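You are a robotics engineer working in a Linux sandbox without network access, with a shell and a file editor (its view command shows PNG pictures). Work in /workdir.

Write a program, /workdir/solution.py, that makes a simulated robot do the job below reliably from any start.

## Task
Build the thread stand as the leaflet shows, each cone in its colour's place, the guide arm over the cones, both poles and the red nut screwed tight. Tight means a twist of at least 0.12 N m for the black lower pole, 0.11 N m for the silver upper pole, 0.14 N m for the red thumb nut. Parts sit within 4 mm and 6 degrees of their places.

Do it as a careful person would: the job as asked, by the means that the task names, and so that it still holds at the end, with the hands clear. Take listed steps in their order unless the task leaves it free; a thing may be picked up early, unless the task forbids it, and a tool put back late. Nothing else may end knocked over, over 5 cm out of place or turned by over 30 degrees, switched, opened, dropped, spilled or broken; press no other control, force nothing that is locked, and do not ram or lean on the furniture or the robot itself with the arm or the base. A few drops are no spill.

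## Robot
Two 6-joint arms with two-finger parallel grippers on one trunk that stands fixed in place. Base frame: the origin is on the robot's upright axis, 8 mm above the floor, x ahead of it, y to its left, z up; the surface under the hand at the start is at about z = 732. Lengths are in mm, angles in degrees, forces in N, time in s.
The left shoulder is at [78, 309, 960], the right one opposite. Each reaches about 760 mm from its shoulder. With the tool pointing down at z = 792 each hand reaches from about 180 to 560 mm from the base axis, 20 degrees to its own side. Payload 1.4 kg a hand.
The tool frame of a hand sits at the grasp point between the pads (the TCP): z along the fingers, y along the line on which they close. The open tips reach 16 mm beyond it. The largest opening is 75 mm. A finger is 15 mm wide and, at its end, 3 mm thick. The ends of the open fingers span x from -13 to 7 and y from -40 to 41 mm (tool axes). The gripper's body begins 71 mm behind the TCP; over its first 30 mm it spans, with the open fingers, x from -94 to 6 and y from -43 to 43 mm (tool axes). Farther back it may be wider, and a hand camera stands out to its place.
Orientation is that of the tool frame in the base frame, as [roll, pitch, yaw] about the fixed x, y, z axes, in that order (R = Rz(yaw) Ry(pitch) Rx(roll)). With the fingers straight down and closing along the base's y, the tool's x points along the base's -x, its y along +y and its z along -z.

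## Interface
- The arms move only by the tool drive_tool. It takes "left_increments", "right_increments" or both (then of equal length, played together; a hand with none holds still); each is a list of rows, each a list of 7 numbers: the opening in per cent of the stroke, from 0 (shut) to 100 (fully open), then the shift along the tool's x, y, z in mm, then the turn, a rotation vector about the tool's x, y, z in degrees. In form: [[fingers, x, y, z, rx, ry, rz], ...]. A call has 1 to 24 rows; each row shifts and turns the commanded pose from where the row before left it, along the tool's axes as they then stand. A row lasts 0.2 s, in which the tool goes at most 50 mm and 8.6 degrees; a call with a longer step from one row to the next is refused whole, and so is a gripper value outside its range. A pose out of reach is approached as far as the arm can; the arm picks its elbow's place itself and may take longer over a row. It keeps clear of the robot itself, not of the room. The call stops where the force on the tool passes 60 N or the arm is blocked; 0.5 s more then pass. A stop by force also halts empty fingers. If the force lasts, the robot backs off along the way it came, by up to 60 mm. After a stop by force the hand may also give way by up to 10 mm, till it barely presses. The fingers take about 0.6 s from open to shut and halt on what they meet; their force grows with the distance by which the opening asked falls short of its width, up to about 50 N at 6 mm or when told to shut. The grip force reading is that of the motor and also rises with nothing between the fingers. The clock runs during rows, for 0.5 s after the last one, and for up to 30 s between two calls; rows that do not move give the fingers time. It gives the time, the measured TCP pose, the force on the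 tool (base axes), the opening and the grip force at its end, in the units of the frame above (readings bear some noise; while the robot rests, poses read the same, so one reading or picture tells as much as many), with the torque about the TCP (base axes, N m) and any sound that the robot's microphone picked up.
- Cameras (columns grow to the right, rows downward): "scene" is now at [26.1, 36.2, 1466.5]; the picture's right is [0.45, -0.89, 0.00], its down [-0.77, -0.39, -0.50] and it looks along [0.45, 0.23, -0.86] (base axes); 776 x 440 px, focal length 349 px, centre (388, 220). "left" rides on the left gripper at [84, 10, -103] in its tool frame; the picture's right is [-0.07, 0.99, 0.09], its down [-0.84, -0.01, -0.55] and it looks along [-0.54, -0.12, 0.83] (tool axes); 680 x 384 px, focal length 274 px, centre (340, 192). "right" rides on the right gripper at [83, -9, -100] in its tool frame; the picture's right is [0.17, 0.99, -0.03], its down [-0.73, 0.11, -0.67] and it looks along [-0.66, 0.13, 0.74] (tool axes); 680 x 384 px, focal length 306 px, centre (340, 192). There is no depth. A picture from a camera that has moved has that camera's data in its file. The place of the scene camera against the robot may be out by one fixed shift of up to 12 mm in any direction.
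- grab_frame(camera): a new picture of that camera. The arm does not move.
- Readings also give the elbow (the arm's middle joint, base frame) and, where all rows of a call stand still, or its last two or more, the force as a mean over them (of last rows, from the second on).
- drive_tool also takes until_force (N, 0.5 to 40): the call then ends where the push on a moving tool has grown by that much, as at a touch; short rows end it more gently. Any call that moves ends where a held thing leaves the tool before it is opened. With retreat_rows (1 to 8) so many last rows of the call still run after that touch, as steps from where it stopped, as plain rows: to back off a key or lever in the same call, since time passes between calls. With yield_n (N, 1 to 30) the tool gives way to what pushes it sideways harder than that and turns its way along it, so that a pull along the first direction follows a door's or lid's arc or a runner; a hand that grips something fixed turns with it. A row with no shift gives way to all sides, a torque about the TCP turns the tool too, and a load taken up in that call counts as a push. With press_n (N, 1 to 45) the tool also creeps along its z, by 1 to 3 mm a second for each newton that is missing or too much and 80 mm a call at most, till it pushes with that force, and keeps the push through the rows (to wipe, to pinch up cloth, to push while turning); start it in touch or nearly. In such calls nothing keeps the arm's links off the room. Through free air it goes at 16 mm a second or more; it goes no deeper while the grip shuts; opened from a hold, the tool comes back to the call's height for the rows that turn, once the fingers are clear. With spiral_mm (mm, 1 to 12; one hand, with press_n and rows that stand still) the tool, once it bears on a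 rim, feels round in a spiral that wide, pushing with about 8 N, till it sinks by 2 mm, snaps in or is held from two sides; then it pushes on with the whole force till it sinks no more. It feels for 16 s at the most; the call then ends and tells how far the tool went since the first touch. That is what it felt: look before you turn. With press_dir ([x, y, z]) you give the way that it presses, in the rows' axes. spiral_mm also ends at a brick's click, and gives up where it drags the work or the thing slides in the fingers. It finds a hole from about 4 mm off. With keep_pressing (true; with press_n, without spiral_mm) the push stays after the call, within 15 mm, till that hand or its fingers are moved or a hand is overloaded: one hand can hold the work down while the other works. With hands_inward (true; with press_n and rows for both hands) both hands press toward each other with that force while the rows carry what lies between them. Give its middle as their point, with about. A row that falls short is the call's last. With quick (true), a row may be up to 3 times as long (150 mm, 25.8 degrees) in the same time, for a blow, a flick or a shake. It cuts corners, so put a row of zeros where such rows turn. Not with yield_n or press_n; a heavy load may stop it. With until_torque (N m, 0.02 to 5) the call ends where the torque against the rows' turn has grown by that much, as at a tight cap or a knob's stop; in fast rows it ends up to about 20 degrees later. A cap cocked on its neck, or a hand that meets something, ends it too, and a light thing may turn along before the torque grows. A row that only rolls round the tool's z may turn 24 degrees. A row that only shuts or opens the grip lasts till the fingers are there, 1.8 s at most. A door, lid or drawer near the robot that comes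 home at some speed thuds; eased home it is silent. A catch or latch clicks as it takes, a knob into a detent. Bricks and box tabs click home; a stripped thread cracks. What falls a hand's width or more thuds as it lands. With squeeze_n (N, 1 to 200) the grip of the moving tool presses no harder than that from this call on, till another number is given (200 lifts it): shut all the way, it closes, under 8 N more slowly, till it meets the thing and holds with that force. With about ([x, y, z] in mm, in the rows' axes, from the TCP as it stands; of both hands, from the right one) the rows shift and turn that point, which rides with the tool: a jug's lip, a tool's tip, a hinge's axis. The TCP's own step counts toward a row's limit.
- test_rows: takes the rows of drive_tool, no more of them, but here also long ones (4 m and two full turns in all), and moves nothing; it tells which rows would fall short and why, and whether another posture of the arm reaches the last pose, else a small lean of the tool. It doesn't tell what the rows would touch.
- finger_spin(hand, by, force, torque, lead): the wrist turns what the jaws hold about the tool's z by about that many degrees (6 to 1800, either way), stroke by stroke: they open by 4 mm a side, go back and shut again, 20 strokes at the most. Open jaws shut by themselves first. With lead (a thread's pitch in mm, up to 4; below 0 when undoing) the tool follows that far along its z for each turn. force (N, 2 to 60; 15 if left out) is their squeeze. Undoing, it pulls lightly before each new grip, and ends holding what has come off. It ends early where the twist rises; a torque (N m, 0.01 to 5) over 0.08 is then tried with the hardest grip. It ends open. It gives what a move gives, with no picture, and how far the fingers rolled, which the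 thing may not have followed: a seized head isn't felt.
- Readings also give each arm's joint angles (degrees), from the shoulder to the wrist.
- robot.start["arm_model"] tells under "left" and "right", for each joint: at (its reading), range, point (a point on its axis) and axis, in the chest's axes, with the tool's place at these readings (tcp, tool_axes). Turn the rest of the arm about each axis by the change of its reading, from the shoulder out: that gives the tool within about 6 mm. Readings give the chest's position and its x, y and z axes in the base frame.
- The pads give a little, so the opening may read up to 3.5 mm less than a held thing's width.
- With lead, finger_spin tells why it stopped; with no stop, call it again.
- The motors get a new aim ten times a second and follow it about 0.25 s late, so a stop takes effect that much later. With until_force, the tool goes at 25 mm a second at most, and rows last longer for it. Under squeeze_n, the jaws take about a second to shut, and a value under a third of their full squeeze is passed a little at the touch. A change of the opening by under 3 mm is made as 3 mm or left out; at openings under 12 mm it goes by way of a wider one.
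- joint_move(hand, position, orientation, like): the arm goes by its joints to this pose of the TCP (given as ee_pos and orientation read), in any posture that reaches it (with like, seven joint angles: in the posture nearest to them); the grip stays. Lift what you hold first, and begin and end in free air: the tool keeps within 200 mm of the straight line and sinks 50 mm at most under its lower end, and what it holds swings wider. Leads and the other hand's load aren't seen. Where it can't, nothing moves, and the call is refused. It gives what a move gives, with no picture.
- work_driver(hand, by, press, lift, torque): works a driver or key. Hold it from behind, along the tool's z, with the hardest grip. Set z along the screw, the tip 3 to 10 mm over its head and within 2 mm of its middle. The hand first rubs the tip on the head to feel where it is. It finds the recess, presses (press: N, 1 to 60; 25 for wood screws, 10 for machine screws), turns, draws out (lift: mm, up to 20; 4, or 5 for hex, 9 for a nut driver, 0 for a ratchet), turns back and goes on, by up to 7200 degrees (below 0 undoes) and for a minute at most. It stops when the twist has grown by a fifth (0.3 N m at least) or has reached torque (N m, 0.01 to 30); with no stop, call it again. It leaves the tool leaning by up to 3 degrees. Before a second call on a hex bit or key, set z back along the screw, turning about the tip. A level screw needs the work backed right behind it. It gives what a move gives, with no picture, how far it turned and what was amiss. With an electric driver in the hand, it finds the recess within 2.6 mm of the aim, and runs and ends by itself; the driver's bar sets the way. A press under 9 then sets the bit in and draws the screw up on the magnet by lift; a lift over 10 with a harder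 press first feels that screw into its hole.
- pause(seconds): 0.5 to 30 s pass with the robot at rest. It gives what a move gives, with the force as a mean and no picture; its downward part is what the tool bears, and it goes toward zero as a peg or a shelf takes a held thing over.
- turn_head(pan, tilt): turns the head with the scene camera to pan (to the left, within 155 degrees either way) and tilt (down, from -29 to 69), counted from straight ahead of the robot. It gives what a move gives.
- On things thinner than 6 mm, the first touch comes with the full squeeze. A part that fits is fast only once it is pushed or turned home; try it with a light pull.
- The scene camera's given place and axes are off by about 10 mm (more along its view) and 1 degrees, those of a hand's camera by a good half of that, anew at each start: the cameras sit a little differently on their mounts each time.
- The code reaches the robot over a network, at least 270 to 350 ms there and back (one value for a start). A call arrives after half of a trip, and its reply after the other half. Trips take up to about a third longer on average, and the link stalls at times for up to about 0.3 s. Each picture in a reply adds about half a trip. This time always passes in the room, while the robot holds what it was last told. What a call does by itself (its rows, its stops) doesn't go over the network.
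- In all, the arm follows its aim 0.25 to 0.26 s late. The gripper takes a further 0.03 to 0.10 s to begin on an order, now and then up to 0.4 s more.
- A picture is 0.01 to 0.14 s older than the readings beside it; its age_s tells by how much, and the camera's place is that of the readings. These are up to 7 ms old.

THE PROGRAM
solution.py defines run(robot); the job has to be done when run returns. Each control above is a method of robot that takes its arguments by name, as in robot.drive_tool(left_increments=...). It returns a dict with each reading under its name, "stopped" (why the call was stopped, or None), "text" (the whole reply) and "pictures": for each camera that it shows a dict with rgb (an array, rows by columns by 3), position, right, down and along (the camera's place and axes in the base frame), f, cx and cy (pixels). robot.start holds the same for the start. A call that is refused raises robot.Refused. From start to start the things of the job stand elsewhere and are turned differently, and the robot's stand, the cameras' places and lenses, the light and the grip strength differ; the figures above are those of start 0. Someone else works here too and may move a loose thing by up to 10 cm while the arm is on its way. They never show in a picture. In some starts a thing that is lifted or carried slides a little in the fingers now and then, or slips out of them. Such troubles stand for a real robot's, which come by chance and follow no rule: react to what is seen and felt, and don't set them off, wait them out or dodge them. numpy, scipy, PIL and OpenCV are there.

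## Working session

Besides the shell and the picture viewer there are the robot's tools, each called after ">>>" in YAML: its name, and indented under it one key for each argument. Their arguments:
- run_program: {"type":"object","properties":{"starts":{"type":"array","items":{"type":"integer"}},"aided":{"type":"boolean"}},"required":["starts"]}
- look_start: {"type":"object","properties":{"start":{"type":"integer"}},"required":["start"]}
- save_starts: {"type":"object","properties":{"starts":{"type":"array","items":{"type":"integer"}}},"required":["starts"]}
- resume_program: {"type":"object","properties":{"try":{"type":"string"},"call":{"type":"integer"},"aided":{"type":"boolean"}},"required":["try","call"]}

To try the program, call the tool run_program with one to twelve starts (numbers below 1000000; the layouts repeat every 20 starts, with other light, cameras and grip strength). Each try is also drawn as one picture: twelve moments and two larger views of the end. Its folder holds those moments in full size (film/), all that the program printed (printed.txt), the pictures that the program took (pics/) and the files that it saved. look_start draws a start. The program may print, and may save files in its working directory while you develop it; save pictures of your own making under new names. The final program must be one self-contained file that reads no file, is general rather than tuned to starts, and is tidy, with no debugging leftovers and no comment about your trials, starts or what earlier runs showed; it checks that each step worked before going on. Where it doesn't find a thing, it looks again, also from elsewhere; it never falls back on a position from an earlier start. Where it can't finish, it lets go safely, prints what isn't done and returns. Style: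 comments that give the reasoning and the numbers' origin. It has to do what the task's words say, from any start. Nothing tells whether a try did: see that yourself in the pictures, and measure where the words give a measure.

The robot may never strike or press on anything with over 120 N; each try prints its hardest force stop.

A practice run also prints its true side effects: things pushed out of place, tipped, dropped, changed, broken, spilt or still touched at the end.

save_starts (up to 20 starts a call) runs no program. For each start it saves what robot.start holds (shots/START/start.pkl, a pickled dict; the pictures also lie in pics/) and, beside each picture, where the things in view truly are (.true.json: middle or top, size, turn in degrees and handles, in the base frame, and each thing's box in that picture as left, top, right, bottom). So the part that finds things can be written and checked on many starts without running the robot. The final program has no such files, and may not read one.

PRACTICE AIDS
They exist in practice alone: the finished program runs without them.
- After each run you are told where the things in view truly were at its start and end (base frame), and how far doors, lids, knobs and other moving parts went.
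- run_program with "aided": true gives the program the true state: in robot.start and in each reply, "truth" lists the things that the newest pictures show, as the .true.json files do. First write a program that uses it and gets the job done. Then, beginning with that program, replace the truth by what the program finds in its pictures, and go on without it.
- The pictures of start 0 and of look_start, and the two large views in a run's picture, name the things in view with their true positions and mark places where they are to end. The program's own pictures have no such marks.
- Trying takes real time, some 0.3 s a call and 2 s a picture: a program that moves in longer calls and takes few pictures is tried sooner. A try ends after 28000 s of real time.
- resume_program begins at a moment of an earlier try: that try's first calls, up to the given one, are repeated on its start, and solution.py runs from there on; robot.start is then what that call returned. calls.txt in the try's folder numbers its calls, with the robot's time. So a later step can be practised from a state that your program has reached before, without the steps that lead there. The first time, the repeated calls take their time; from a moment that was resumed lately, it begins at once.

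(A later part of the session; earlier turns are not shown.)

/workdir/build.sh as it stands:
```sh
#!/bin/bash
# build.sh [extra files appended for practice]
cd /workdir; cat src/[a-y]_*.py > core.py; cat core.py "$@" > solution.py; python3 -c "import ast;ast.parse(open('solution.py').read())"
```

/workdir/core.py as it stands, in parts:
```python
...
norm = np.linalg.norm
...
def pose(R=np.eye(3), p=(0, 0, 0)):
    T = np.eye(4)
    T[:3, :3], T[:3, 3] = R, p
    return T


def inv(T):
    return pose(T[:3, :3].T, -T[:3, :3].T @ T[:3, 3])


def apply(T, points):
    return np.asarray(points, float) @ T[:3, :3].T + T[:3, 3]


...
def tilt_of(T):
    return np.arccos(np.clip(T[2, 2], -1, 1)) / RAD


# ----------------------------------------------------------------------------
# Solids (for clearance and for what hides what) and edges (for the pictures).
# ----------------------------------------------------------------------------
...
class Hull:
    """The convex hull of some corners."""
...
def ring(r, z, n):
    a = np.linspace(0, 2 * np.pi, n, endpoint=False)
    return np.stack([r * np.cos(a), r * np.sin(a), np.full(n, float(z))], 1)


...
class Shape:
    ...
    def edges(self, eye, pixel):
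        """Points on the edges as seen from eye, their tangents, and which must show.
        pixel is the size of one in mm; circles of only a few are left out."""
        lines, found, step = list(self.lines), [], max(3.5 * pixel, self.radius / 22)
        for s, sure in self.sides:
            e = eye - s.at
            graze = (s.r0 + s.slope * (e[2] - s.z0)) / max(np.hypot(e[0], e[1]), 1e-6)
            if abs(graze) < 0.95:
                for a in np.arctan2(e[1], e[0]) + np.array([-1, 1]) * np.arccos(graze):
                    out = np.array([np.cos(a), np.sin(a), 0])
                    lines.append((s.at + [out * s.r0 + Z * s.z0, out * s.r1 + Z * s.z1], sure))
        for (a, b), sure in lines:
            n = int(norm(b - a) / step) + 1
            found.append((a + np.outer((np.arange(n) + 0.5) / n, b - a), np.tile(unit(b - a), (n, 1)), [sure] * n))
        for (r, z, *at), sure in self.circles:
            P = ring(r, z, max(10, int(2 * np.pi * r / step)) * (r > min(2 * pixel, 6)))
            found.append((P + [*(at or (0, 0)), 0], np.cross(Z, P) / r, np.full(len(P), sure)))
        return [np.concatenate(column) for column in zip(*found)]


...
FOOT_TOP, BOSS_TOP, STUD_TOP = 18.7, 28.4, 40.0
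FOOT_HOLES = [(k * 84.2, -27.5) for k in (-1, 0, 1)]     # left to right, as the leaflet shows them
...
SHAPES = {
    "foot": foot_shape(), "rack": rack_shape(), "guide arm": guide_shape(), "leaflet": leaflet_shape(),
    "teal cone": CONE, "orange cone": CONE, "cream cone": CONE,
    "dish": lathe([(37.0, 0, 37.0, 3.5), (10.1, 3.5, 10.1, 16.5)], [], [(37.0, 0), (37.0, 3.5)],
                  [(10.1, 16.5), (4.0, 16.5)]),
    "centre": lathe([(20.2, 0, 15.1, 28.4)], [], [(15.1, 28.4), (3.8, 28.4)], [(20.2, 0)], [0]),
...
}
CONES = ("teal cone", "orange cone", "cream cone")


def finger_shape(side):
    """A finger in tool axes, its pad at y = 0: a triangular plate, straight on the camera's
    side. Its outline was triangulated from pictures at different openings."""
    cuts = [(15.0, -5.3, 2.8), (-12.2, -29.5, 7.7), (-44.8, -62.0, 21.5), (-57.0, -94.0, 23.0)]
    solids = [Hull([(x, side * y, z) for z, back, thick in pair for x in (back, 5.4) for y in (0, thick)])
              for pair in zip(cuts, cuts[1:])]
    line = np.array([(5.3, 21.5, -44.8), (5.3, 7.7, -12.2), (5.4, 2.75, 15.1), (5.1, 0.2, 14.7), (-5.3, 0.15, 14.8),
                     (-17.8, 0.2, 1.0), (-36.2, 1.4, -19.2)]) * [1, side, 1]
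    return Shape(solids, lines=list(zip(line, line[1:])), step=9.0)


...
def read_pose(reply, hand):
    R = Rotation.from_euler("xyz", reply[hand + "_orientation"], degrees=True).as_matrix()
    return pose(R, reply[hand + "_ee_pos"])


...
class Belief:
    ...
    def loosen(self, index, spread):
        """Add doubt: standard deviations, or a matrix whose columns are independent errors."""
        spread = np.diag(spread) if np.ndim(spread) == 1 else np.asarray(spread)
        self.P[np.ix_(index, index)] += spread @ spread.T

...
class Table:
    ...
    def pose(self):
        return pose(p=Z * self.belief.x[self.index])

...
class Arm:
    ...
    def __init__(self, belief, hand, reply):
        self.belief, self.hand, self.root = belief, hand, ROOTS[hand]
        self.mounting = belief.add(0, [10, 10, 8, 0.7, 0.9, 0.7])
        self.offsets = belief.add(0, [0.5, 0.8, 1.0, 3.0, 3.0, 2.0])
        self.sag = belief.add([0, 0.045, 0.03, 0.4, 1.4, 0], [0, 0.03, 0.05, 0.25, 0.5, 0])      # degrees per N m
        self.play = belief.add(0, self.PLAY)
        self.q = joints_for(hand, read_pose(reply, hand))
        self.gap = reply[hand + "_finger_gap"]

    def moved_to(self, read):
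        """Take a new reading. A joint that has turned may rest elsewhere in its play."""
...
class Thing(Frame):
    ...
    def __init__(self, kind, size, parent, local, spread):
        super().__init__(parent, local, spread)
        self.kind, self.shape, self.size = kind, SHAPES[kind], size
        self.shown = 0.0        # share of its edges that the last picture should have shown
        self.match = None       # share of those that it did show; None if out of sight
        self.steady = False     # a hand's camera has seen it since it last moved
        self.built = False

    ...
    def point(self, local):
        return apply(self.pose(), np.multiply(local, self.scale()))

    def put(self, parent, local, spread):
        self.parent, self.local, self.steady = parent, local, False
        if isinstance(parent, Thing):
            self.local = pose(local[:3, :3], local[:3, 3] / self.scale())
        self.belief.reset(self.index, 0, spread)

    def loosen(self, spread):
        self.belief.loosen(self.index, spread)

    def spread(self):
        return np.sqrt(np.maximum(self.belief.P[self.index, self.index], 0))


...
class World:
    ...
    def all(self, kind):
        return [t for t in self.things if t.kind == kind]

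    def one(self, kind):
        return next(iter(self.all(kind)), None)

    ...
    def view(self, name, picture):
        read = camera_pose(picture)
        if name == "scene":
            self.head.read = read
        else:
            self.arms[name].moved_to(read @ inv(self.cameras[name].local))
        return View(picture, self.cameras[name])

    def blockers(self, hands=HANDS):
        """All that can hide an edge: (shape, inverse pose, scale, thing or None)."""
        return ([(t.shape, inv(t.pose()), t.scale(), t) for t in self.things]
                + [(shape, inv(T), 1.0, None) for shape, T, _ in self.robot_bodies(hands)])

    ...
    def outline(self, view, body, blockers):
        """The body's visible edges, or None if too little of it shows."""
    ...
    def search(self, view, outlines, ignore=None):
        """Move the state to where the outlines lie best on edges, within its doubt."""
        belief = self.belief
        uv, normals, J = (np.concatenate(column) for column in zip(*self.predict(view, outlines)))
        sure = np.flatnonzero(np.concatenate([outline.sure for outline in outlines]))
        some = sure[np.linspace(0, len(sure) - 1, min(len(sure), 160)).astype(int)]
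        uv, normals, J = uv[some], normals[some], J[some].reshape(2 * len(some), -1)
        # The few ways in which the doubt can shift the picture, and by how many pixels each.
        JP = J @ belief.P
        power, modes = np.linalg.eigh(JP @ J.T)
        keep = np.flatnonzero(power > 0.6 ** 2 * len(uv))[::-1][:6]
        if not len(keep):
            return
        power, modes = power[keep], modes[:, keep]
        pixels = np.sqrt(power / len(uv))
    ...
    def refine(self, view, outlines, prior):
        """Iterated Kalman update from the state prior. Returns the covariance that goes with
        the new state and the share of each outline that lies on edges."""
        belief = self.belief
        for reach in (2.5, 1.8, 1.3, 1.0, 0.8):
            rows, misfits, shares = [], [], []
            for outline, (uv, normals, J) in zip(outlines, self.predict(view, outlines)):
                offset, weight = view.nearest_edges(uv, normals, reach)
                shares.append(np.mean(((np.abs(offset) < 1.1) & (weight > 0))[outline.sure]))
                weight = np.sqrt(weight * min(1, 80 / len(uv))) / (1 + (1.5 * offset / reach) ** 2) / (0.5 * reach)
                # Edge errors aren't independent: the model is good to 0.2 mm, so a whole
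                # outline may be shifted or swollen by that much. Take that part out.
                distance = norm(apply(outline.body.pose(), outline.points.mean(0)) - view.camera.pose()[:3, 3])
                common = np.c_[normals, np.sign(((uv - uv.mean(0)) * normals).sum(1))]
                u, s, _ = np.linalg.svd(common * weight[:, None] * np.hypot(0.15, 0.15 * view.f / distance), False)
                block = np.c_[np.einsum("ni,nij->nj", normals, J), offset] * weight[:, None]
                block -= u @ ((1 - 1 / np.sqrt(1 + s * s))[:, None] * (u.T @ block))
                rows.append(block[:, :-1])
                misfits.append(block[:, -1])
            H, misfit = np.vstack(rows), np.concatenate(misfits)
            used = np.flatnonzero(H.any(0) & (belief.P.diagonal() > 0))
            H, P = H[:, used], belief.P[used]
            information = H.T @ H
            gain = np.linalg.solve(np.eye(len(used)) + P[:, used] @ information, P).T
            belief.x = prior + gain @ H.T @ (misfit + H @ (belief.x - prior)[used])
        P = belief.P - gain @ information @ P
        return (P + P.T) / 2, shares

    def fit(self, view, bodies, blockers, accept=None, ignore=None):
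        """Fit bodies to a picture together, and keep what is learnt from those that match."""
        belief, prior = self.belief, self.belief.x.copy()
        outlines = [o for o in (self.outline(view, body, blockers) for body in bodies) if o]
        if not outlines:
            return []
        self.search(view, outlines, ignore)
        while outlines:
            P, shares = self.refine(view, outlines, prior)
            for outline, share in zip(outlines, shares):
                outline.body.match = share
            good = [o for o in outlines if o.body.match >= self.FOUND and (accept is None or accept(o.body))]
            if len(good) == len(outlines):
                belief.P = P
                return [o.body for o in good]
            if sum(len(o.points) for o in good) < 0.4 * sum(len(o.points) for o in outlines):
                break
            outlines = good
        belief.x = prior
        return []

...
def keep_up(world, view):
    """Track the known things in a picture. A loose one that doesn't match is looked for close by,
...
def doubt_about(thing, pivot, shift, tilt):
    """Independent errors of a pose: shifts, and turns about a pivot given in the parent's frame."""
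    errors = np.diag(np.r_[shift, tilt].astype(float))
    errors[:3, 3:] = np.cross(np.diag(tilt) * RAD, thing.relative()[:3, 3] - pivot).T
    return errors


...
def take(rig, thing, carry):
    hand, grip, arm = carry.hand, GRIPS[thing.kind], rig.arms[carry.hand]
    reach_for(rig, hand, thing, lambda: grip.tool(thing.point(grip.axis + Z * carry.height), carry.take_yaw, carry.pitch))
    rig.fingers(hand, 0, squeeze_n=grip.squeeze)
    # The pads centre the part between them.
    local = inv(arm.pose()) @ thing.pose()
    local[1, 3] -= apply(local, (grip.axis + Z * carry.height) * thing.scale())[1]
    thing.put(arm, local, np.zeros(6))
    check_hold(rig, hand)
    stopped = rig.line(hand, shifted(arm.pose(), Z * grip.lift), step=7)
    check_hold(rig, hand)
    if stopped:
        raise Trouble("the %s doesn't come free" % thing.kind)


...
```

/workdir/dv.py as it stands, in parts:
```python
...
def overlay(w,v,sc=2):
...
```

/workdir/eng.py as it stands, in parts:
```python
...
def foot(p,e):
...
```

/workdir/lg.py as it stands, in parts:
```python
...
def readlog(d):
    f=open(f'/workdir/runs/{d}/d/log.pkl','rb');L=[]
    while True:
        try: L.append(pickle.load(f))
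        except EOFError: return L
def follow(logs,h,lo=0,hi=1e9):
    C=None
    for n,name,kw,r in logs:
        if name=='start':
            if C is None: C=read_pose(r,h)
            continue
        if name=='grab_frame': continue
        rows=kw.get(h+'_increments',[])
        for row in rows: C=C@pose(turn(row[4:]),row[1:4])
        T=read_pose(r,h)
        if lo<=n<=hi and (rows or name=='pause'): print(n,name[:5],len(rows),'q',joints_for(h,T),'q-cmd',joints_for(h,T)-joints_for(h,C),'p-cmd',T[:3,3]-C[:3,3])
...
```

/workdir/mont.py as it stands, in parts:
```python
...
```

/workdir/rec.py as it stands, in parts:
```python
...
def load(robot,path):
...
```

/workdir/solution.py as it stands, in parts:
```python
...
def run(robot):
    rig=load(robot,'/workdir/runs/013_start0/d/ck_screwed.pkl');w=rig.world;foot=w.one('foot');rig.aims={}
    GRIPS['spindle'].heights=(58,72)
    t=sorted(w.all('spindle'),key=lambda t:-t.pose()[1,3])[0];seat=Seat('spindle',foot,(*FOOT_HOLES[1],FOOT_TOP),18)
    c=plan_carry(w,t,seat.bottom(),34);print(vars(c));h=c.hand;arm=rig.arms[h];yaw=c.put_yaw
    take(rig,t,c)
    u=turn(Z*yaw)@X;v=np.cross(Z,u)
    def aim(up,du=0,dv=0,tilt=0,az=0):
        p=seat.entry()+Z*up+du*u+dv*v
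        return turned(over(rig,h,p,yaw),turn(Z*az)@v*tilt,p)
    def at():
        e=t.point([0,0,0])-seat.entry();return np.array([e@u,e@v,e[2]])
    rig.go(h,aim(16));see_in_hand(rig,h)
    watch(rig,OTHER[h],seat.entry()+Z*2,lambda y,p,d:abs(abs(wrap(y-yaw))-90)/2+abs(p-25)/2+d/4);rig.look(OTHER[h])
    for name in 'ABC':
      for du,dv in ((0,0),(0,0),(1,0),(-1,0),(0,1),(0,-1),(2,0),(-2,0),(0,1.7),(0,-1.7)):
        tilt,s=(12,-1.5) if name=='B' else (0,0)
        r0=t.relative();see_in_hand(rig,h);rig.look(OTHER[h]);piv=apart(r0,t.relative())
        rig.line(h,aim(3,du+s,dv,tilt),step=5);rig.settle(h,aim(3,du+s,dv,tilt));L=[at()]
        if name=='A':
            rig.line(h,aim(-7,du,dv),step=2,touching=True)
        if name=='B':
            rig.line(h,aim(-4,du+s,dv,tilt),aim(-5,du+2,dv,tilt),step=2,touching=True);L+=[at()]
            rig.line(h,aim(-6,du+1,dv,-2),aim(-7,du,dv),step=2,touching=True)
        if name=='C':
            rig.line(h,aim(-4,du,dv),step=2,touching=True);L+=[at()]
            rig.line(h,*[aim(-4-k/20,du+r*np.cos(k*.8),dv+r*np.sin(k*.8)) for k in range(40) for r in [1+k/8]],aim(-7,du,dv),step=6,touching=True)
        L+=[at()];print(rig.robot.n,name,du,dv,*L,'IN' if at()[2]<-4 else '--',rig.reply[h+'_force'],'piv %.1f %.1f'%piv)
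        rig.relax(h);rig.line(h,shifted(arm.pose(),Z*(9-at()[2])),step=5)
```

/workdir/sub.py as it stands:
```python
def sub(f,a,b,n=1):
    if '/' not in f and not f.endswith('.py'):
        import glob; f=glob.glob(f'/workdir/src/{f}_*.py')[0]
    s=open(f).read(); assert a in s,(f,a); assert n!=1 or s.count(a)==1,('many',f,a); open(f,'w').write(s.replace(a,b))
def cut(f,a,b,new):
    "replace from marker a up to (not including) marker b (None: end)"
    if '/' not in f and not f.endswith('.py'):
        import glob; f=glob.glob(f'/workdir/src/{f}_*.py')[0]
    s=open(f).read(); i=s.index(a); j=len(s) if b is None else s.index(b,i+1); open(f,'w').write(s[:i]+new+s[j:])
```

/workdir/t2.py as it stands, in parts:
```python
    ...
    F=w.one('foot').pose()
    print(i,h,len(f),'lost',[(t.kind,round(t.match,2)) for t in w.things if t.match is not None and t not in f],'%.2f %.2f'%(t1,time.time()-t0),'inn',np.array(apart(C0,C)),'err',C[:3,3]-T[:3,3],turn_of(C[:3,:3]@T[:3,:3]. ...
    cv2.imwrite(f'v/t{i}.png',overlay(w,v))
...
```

View /workdir/v/m1.png

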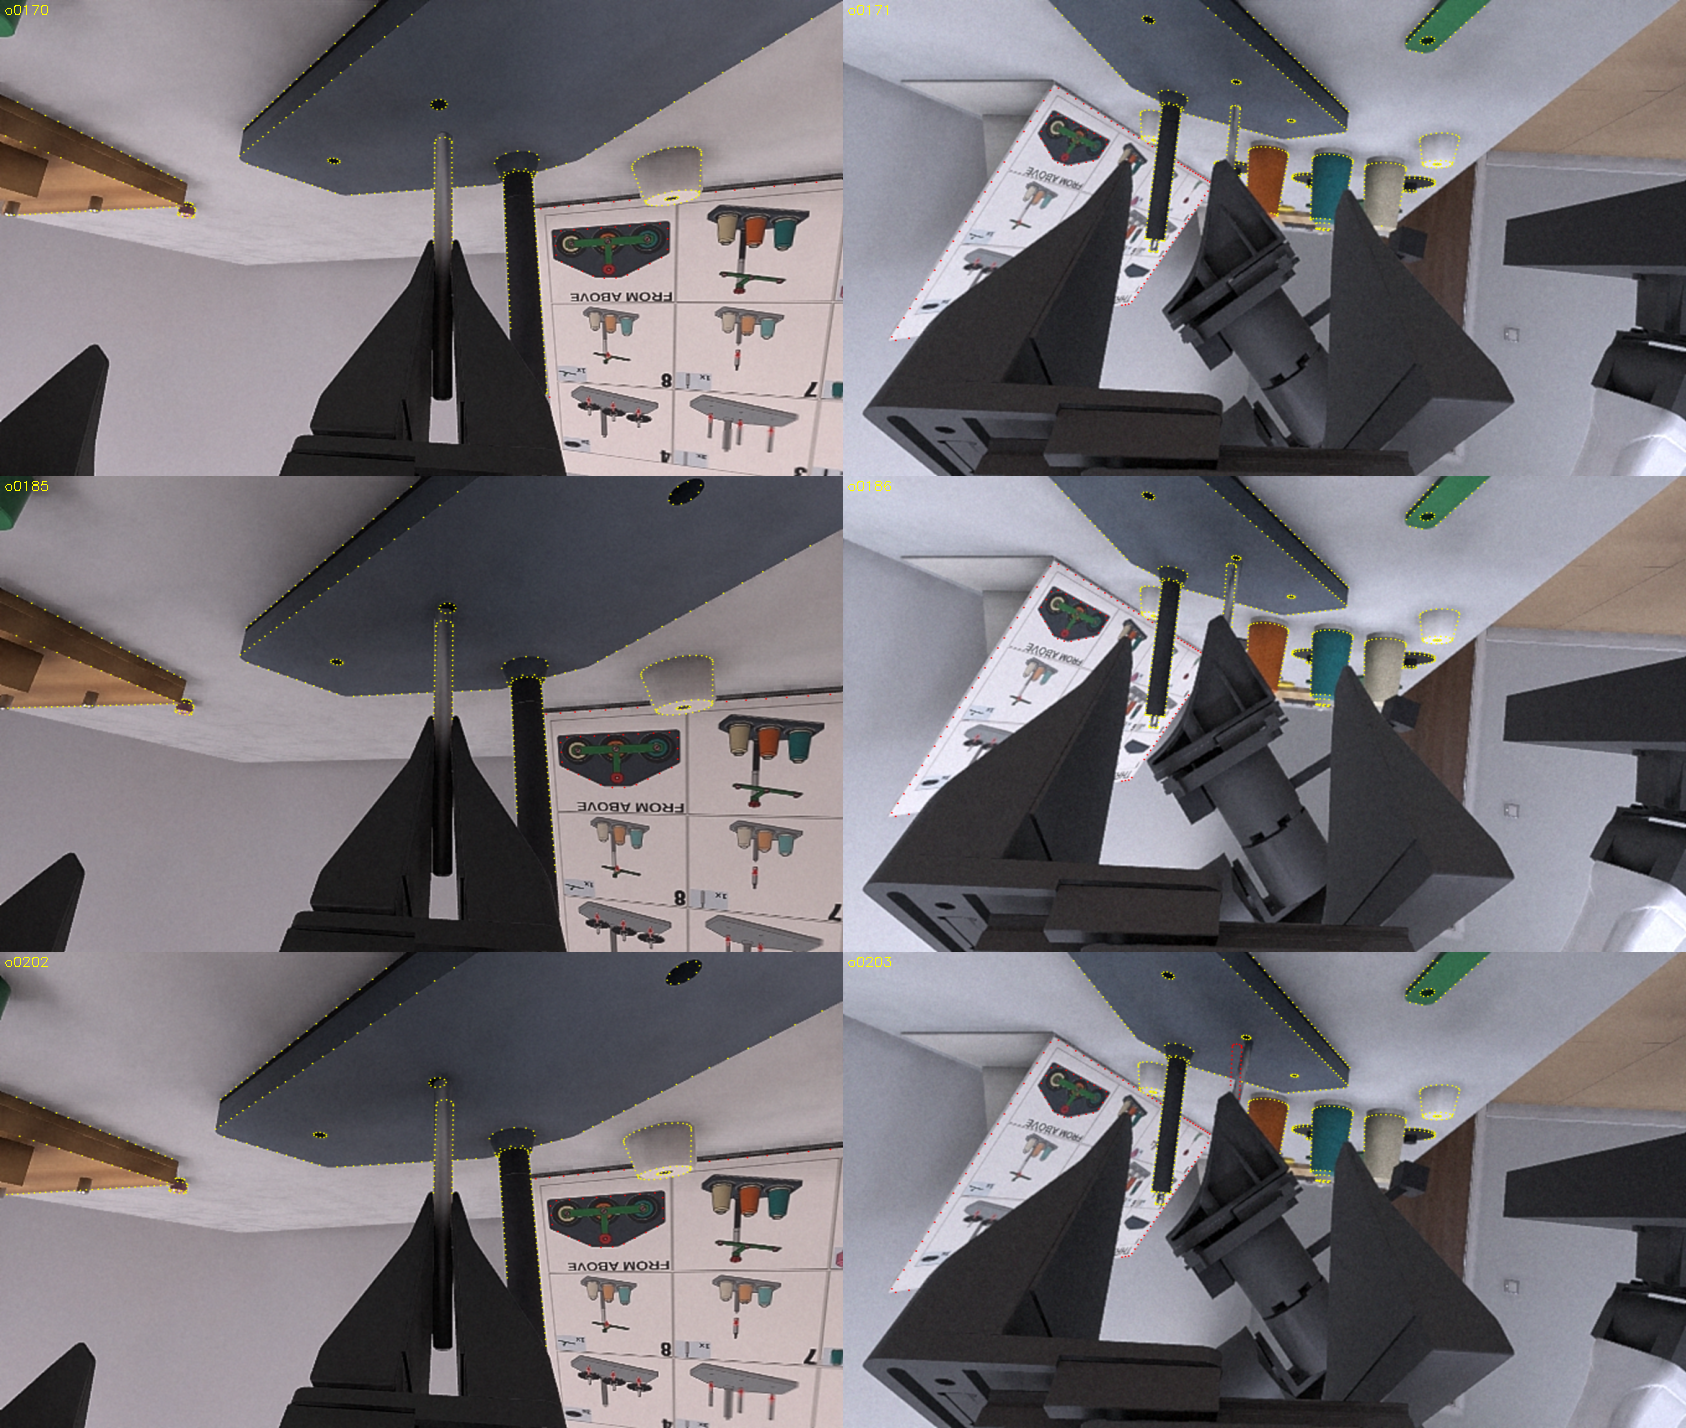

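```bash
cd /workdir && python3 - <<'E'
from sub import *
cut('d',"                # Edge errors aren't independent","                block = np.c_",'''                # Edge errors aren't independent: the model is good to 0.2 mm, and steel mirrors what is
                # behind it, so a whole outline may be shifted, swollen or tapered. Take that part out.
                distance = norm(apply(outline.body.pose(), outline.points.mean(0)) - view.camera.pose()[:3, 3])
                outward = (uv - uv.mean(0)) / (norm(uv.std(0)) + 1e-6)
                swell = np.sign((outward * normals).sum(1, keepdims=True)) * (2.5 if outline.body.kind in STEEL else 1)
                common = np.c_[normals, swell, swell * outward]
                u, s, _ = np.linalg.svd(common * weight[:, None] * np.hypot(0.15, 0.15 * view.f / distance), False)
''')
sub('b','''CONES = ("teal cone", "orange cone", "cream cone")
''','''CONES = ("teal cone", "orange cone", "cream cone")
STEEL = ("spindle", "upper pole")
''')
E
./build.sh; cat > rp.py <<'E'
from lg import *
def replay(rig,d,lo=0,hi=1e9):
    "yields (n,name,kw,reply,view or None) with the arms updated"
    for n,name,kw,r in readlog(d):
        if name=='start' or n<=lo: continue
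        if n>hi: return
        v=None
        if name=='grab_frame':
            c=kw['camera'];p=dict(r['pictures'][c]);p['rgb']=cv2.imread(f'/workdir/runs/{d}/'+p['rgb'])[...,::-1];v=rig.world.view(c,p)
        else:
            rig.reply=r
            for h,a in rig.arms.items(): a.moved_to(read_pose(r,h));a.gap=r[h+'_finger_gap']
        yield n,name,kw,r,v
E
cat > t5.py <<'E'
from rp import *
n,rig=pickle.load(open('/workdir/runs/013_start0/d/ck_screwed.pkl','rb'));w=rig.world
t=sorted(w.all('spindle'),key=lambda t:-t.pose()[1,3])[0];arm=rig.arms['left'];foot=w.one('foot')
for n,name,kw,r,v in replay(rig,'015_start0',0,220):
    if 'squeeze_n' in kw:
        local=inv(arm.pose())@t.pose();local[1,3]-=apply(local,Z*58)[1];t.put(arm,local,np.zeros(6))
    if v:
        if t.parent is arm and kw['camera']=='left': t.loosen(doubt_about(t, Z * 4, (1.5, 0.1, 1.5), (0.3, 4.0, 0.3)));t.steady=False
        keep_up(w,v);T=[(x['centre'],x['tilt']) for x in r['truth'] if 'spindle' in x['name']][:1]
        print(n,kw['camera'],t.point([0,0,0])-foot.point([*FOOT_HOLES[1],FOOT_TOP]),'%.1f'%tilt_of(t.pose()),T and (t.point([0,0,52])-T[0][0],T[0][1]),t.match,t.spread())
E
python3 t5.py
```

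```text
154 left [ -12.82 -261.57  -11.26] 0.1 (array([-1.74,  4.91,  3.88]), 0) 1.0 [0.14 0.15 0.09 0.1  0.09 0.  ]
156 left [ -12.85 -261.53  -11.23] 0.1 (array([-1.78,  4.94,  3.91]), 0) 1.0 [0.14 0.14 0.08 0.1  0.09 0.  ]
166 left [-0.9   2.45 17.21] 1.1 (array([-0.87,  3.69,  3.39]), 1) 0.9512195121951219 [1.01 0.21 2.41 0.24 2.44 0.26]
169 right [-1.32  2.83 17.57] 1.1 (array([-1.31,  4.09,  4.01]), 1) 0.8214285714285714 [0.32 0.19 0.44 0.24 0.45 0.25]
170 left [ 3.11  1.58 19.31] 5.2 (array([-0.51,  3.53,  5.58]), 1) 0.8780487804878049 [1.15 0.24 2.4  0.31 2.51 0.36]
171 right [ 3.12  1.57 19.32] 5.2 (array([-0.49,  3.52,  5.55]), 1) 0.5 [1.15 0.24 2.39 0.31 2.51 0.36]
178 left [ 4.46 -0.27  5.55] 4.9 (array([-0.96,  4.36,  5.84]), 2) 0.9473684210526315 [1.43 0.25 2.99 0.36 3.26 0.43]
179 right [ 4.46 -0.28  5.56] 4.9 (array([-0.95,  4.36,  5.83]), 2) 0.4230769230769231 [1.43 0.25 2.99 0.36 3.26 0.43]
185 left [ 2.96 -1.7   5.04] 1.7 (array([-1.46,  4.22,  6.53]), 5) 0.9210526315789473 [1.68 0.27 3.38 0.41 3.78 0.5 ]
186 right [ 2.6  -1.67  5.03] 2.2 (array([-2.25,  4.33,  6.5 ]), 5) 0.6666666666666666 [0.52 0.2  0.56 0.38 0.58 0.49]
193 left [-1.58  3.05 -2.65] 0.8 (array([-1.3 ,  2.81,  7.88]), 8) 0.7894736842105263 [2.98 0.26 2.55 0.43 3.48 0.56]
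194 right [ 5.53 -1.96 -2.72] 0.8 (array([-2.36,  3.82,  3.77]), 8) 0.4166666666666667 [2.98 0.26 2.55 0.43 3.48 0.56]
202 left [13.1   0.96  5.58] 11.1 (array([-0.96,  3.74,  8.19]), 6) 1.0 [1.37 0.26 3.03 0.43 3.2  0.6 ]
203 right [13.14  0.94  5.55] 11.1 (array([-0.99,  3.76,  8.14]), 6) 0.2916666666666667 [1.37 0.26 3.03 0.43 3.2  0.6 ]
210 left [12.88 -1.06  2.1 ] 8.1 (array([-0.51,  4.25,  7.18]), 17) 0.6388888888888888 [1.59 0.29 3.59 0.48 3.8  0.66]
211 right [12.88 -1.06  2.08] 8.1 (array([-0.53,  4.26,  7.15]), 17) 0.12 [1.59 0.29 3.59 0.48 3.8  0.66]
218 left [ 9.8  -0.45 -1.9 ] 4.7 (array([0.42, 3.36, 3.56]), 24) 0.7105263157894737 [1.47 0.29 3.57 0.52 4.03 0.69]
219 right [ 9.8  -0.45 -1.91] 4.7 (array([0.41, 3.37, 3.55]), 24) 0.19230769230769232 [1.47 0.29 3.57 0.52 4.03 0.69]
```

```bash
cd /workdir && D=runs/015_start0/d; python3 mont.py v/m1.png 5 4 $D/0169_right.png@275,50,355,150 $D/0171_right.png@275,50,355,150 $D/0179_right.png@275,50,355,150 $D/0186_right.png@275,50,355,150 $D/0203_right.png@275,50,355,150  $D/0166_left.png@315,70,395,170 $D/0170_left.png@315,70,395,170 $D/0178_left.png@315,70,395,170 $D/0185_left.png@315,70,395,170 $D/0185_left.png@315,250,395,350
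```

```text
(no output)
```

View /workdir/v/m1.png

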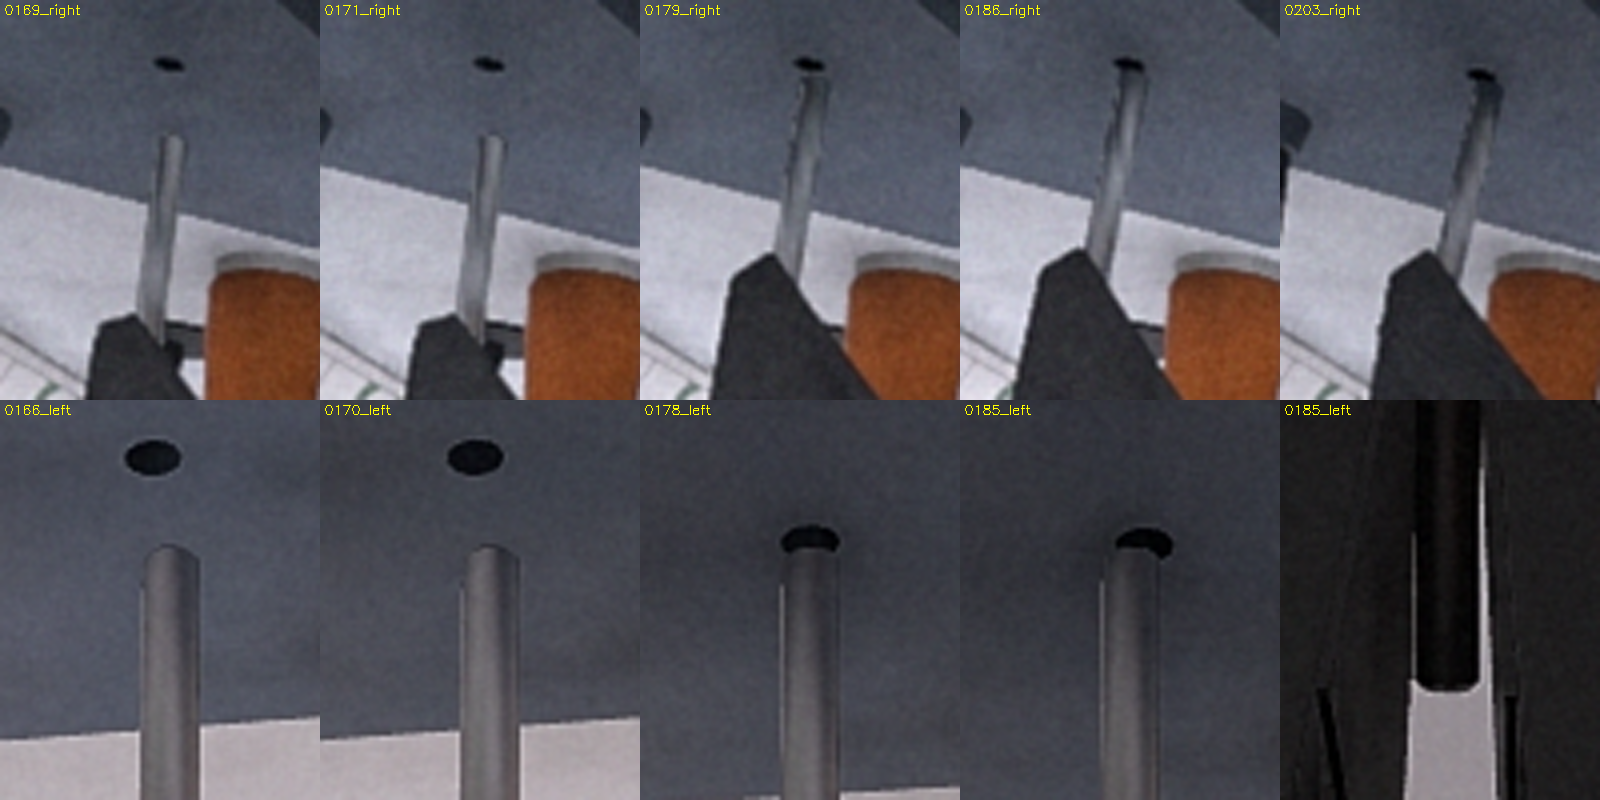

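```bash
cd /workdir && python3 - <<'E'
from sub import *
sub('b','''    cuts = [(15.0, -5.3, 2.8), (-12.2, -29.5, 7.7), (-44.8, -62.0, 21.5), (-57.0, -94.0, 23.0)]
    solids = [Hull([(x, side * y, z) for z, back, thick in pair for x in (back, 5.4) for y in (0, thick)])
''','''    cuts = [(15.0, -5.3, 0, 2.8), (-12.2, -29.5, 1, 7.7), (-44.8, -62.0, 4, 21.5), (-57.0, -94.0, 5, 23.0)]
    solids = [Hull([(x, side * y, z) for z, back, *faces in pair for x in (back, 5.4) for y in faces])
''')
sub('a','P = ring(r, z, max(10, int(2 * np.pi * r / step)) * (r > min(2 * pixel, 6)))','P = ring(r, z, int(max(np.clip(3 * r / pixel, 10, 20), 2 * np.pi * r / step)) * (r > min(2 * pixel, 6)))')
sub('d','''        sure = np.flatnonzero(np.concatenate([outline.sure for outline in outlines]))
        some = sure[np.linspace(0, len(sure) - 1, min(len(sure), 160)).astype(int)]
''','''        some = np.linspace(0, len(uv) - 1, min(len(uv), 160)).astype(int)
''')
sub('d','''                shares.append(np.mean(((np.abs(offset) < 1.1) & (weight > 0))[outline.sure]))
''','''                hits.append((np.abs(offset) < 1.1) & (weight > 0))
''')
sub('d','rows, misfits, shares = [], [], []','rows, misfits, hits = [], [], []')
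sub('d','return (P + P.T) / 2, shares','return (P + P.T) / 2, hits')
sub('d','the new state and the share of each outline that lies on edges.','the new state, and which points of each outline lie on edges.')
sub('d','''            P, shares = self.refine(view, outlines, prior)
            for outline, share in zip(outlines, shares):
                outline.body.match = share
''','''            P, hits = self.refine(view, outlines, prior)
            for outline, hit in zip(outlines, hits):
                outline.body.match, outline.body.support = hit[outline.sure].mean(), hit.mean()
''')
sub('c','''        self.steady = False     #''','''        self.support = 0.0      # the same with its faint edges counted in
        self.steady = False     #''')
E
./build.sh; cat > t5.py <<'E'
from rp import *
n,rig=pickle.load(open('/workdir/runs/013_start0/d/ck_screwed.pkl','rb'));w=rig.world
t=sorted(w.all('spindle'),key=lambda t:-t.pose()[1,3])[0];arm=rig.arms['left'];foot=w.one('foot')
for x in w.things: x.shape=SHAPES[x.kind]
def pr(tag):
    T=[(x['centre'],x['tilt']) for x in r['truth'] if 'spindle' in x['name']][:1]
    print(n,tag,t.point([0,0,0])-foot.point([*FOOT_HOLES[1],FOOT_TOP]),'%.1f'%tilt_of(t.pose()),T and (t.point([0,0,52])-T[0][0],T[0][1]),'%.2f %.2f'%(t.match,t.support),t.spread())
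for n,name,kw,r,v in replay(rig,'015_start0',0,220):
    if 'squeeze_n' in kw:
        local=inv(arm.pose())@t.pose();local[1,3]-=apply(local,Z*58)[1];t.put(arm,local,np.zeros(6));t.loosen(doubt_about(t, Z * 4, (.4, 0.2, .4), (0.5, .7, 0.5)))
    if v:
        keep_up(w,v);pr(kw['camera'])
        if t.parent is arm:
            b=w.belief;x,P,s=b.x.copy(),b.P.copy(),t.support
            t.loosen(np.c_[doubt_about(t, Z * 4, (.7, 0.1, .7), (0.3, 4.0, 0.3)),np.r_[3*arm.pose()[2,:3],0,0,0]])
            w.FOUND=0;w.fit(v,[t],w.blockers());w.FOUND=.55;pr('   alt');cv2.imwrite(f'v/a{n}.png',overlay(w,v,4))
            if not(t.support>s+.15 and t.match>.55): b.x,b.P=x,P
E
python3 t5.py
```

```text
Traceback (most recent call last):
  File "<stdin>", line 7, in <module>
  File "/workdir/sub.py", line 4, in sub
    s=open(f).read(); assert a in s,(f,a); assert n!=1 or s.count(a)==1,('many',f,a); open(f,'w').write(s.replace(a,b))
                             ^^^^^^
AssertionError: ('/workdir/src/a_geom.py', 'P = ring(r, z, max(10, int(2 * np.pi * r / step)) * (r > min(2 * pixel, 6)))')
Traceback (most recent call last):
  File "/workdir/t5.py", line 12, in <module>
    keep_up(w,v);pr(kw['camera'])
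                 ~~^^^^^^^^^^^^^^
  File "/workdir/t5.py", line 7, in pr
    print(n,tag,t.point([0,0,0])-foot.point([*FOOT_HOLES[1],FOOT_TOP]),'%.1f'%tilt_of(t.pose()),T and (t.point([0,0,52])-T[0][0],T[0][1]),'%.2f %.2f'%(t.match,t.support),t.spread())
                                                                                                                                                               ^^^^^^^^^
AttributeError: 'Thing' object has no attribute 'support'
```

```bash
cd /workdir && python3 - <<'E'
from sub import *
sub('b','P = ring(r, z, max(10, int(2 * np.pi * r / step)) * (r > min(2 * pixel, 6)))','P = ring(r, z, int(max(np.clip(3 * r / pixel, 10, 20), 2 * np.pi * r / step)) * (r > min(2 * pixel, 6)))')
sub('d','''        sure = np.flatnonzero(np.concatenate([outline.sure for outline in outlines]))
        some = sure[np.linspace(0, len(sure) - 1, min(len(sure), 160)).astype(int)]
''','''        some = np.linspace(0, len(uv) - 1, min(len(uv), 160)).astype(int)
''')
sub('d','''                shares.append(np.mean(((np.abs(offset) < 1.1) & (weight > 0))[outline.sure]))
''','''                hits.append((np.abs(offset) < 1.1) & (weight > 0))
''')
sub('d','rows, misfits, shares = [], [], []','rows, misfits, hits = [], [], []')
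sub('d','return (P + P.T) / 2, shares','return (P + P.T) / 2, hits')
sub('d','the new state and the share of each outline that lies on edges.','the new state, and which points of each outline lie on edges.')
sub('d','''            P, shares = self.refine(view, outlines, prior)
            for outline, share in zip(outlines, shares):
                outline.body.match = share
''','''            P, hits = self.refine(view, outlines, prior)
            for outline, hit in zip(outlines, hits):
                outline.body.match, outline.body.support = hit[outline.sure].mean(), hit.mean()
''')
sub('c','''        self.steady = False     #''','''        self.support = 0.0      # the same with its faint edges counted in
        self.steady = False     #''')
E
./build.sh; python3 t5.py
```

```text
154 left [ -12.8  -261.56  -11.25] 0.1 (array([-1.73,  4.91,  3.88]), 0) 1.00 0.98 [0.14 0.15 0.09 0.1  0.09 0.  ]
156 left [ -12.85 -261.51  -11.22] 0.1 (array([-1.79,  4.96,  3.93]), 0) 1.00 0.96 [0.14 0.14 0.08 0.1  0.09 0.  ]
166 left [-2.11  2.92 17.09] 0.6 (array([-0.96,  3.71,  3.29]), 1) 0.93 0.93 [0.36 0.18 0.6  0.34 0.59 0.38]
166    alt [-1.41  2.85 17.25] 0.9 (array([-0.95,  3.69,  3.46]), 1) 0.89 0.87 [1.12 0.22 2.89 0.4  2.69 0.45]
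169 right [-2.07  3.24 17.23] 0.7 (array([-0.91,  4.05,  3.68]), 1) 0.82 0.85 [0.28 0.18 0.39 0.34 0.41 0.38]
169    alt [-2.28  3.26 16.92] 0.7 (array([-0.98,  4.06,  3.37]), 1) 0.86 0.79 [0.53 0.36 0.6  0.45 0.52 0.48]
170 left [-2.31  2.76 17.38] 0.6 (array([-1.2 ,  3.63,  3.86]), 1) 0.87 0.85 [0.25 0.16 0.38 0.34 0.41 0.38]
170    alt [-1.97  2.73 17.66] 0.6 (array([-1.22,  3.63,  4.14]), 1) 0.87 0.85 [1.11 0.22 2.87 0.4  2.68 0.45]
171 right [-2.33  2.75 17.39] 0.6 (array([-1.14,  3.62,  3.85]), 1) 0.82 0.82 [0.23 0.16 0.33 0.34 0.33 0.38]
171    alt [-2.31  2.75 17.14] 0.6 (array([-1.12,  3.61,  3.6 ]), 1) 0.82 0.79 [0.5  0.35 0.55 0.45 0.53 0.48]
178 left [-1.8   0.74  3.53] 1.8 (array([-1.3 ,  4.44,  4.  ]), 2) 0.98 0.98 [0.22 0.15 0.33 0.34 0.33 0.38]
178    alt [-4.05  0.92  1.87] 3.9 (array([-1.64,  4.46,  2.25]), 2) 0.93 0.94 [0.99 0.22 2.7  0.42 2.46 0.43]
179 right [-1.94  0.75  3.59] 2.0 (array([-1.23,  4.43,  4.04]), 2) 0.82 0.82 [0.21 0.15 0.3  0.34 0.27 0.38]
179    alt [-1.14  0.65 -0.28] 0.9 (array([-1.56,  4.46,  0.21]), 2) 0.79 0.79 [0.42 0.35 0.61 0.45 0.52 0.48]
185 left [-2.1  -1.01  3.04] 4.5 (array([-0.97,  4.16,  4.41]), 5) 0.96 0.94 [0.2  0.14 0.29 0.34 0.27 0.38]
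185    alt [-1.09 -1.08  2.5 ] 3.5 (array([-0.9 ,  4.17,  3.94]), 5) 0.93 0.91 [1.14 0.21 2.95 0.4  2.67 0.45]
186 right [-2.13 -1.01  3.07] 4.7 (array([-0.87,  4.15,  4.42]), 5) 0.89 0.91 [0.19 0.14 0.27 0.34 0.22 0.38]
186    alt [-1.03 -1.16  0.01] 3.1 (array([-1.15,  4.18,  1.45]), 5) 0.79 0.82 [0.43 0.35 0.47 0.45 0.4  0.48]
193 left [-7.52  4.36 -4.41] 8.3 (array([-0.19,  3.18,  5.57]), 8) 0.86 0.86 [0.19 0.14 0.27 0.34 0.22 0.38]
193    alt [-9.35  4.37 -4.16] 10.1 (array([-0.39,  3.17,  5.56]), 8) 0.90 0.90 [3.04 0.24 3.41 0.42 3.3  0.44]
194 right [-0.44 -0.58 -4.49] 8.3 (array([-1.34,  4.23,  1.46]), 8) 0.92 0.92 [0.19 0.14 0.26 0.34 0.21 0.38]
194    alt [-0.6  -0.56 -4.35] 8.4 (array([-1.4 ,  4.24,  1.59]), 8) 0.84 0.84 [1.83 0.35 2.05 0.45 0.44 0.48]
202 left [2.86 2.48 0.81] 2.3 (array([-0.25,  3.88,  4.36]), 6) 0.91 0.82 [0.19 0.14 0.26 0.34 0.21 0.37]
202    alt [6.33 1.98 4.94] 2.6 (array([0.22, 3.81, 8.48]), 6) 0.94 0.91 [1.19 0.23 2.67 0.39 2.59 0.45]
203 right [2.89 2.47 0.8 ] 2.3 (array([-0.25,  3.88,  4.35]), 6) 0.31 0.34 [0.19 0.14 0.26 0.34 0.21 0.37]
203    alt [-2.13  3.05  1.21] 6.6 (array([-0.84,  3.96,  4.46]), 6) 0.92 0.91 [0.44 0.34 0.47 0.45 0.39 0.48]
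210 left [-2.33  0.65 -0.88] 9.4 (array([-0.04,  4.35,  4.02]), 17) 0.89 0.83 [0.3  0.18 0.4  0.42 0.38 0.39]
210    alt [-0.22  0.23 -1.43] 7.4 (array([0.31, 4.26, 3.73]), 17) 0.88 0.84 [0.82 0.2  1.93 0.46 2.06 0.46]
211 right [-2.32  0.65 -0.88] 9.4 (array([-0.04,  4.36,  4.02]), 17) 0.50 0.55 [0.3  0.18 0.4  0.42 0.38 0.39]
211    alt [-10.52   1.61   0.2 ] 17.1 (array([-1.5 ,  4.52,  3.5 ]), 17) 1.00 1.00 [0.54 0.36 0.56 0.51 0.43 0.49]
218 left [-7.47  1.19 -2.35] 14.7 (array([0.33, 3.6 , 1.58]), 24) 0.78 0.79 [0.28 0.21 0.42 0.46 0.4  0.34]
218    alt [-9.81  1.37 -1.02] 17.1 (array([0.11, 3.61, 2.31]), 24) 0.92 0.94 [1.32 0.26 3.29 0.51 3.02 0.36]
219 right [-7.47  1.19 -2.35] 14.7 (array([0.33, 3.6 , 1.58]), 24) 0.50 0.50 [0.28 0.21 0.42 0.46 0.4  0.34]
219    alt [-16.05   2.1    1.9 ] 23.1 (array([-1.06,  3.76,  3.36]), 24) 0.96 0.96 [1.58 0.39 0.9  0.55 0.4  0.45]
```

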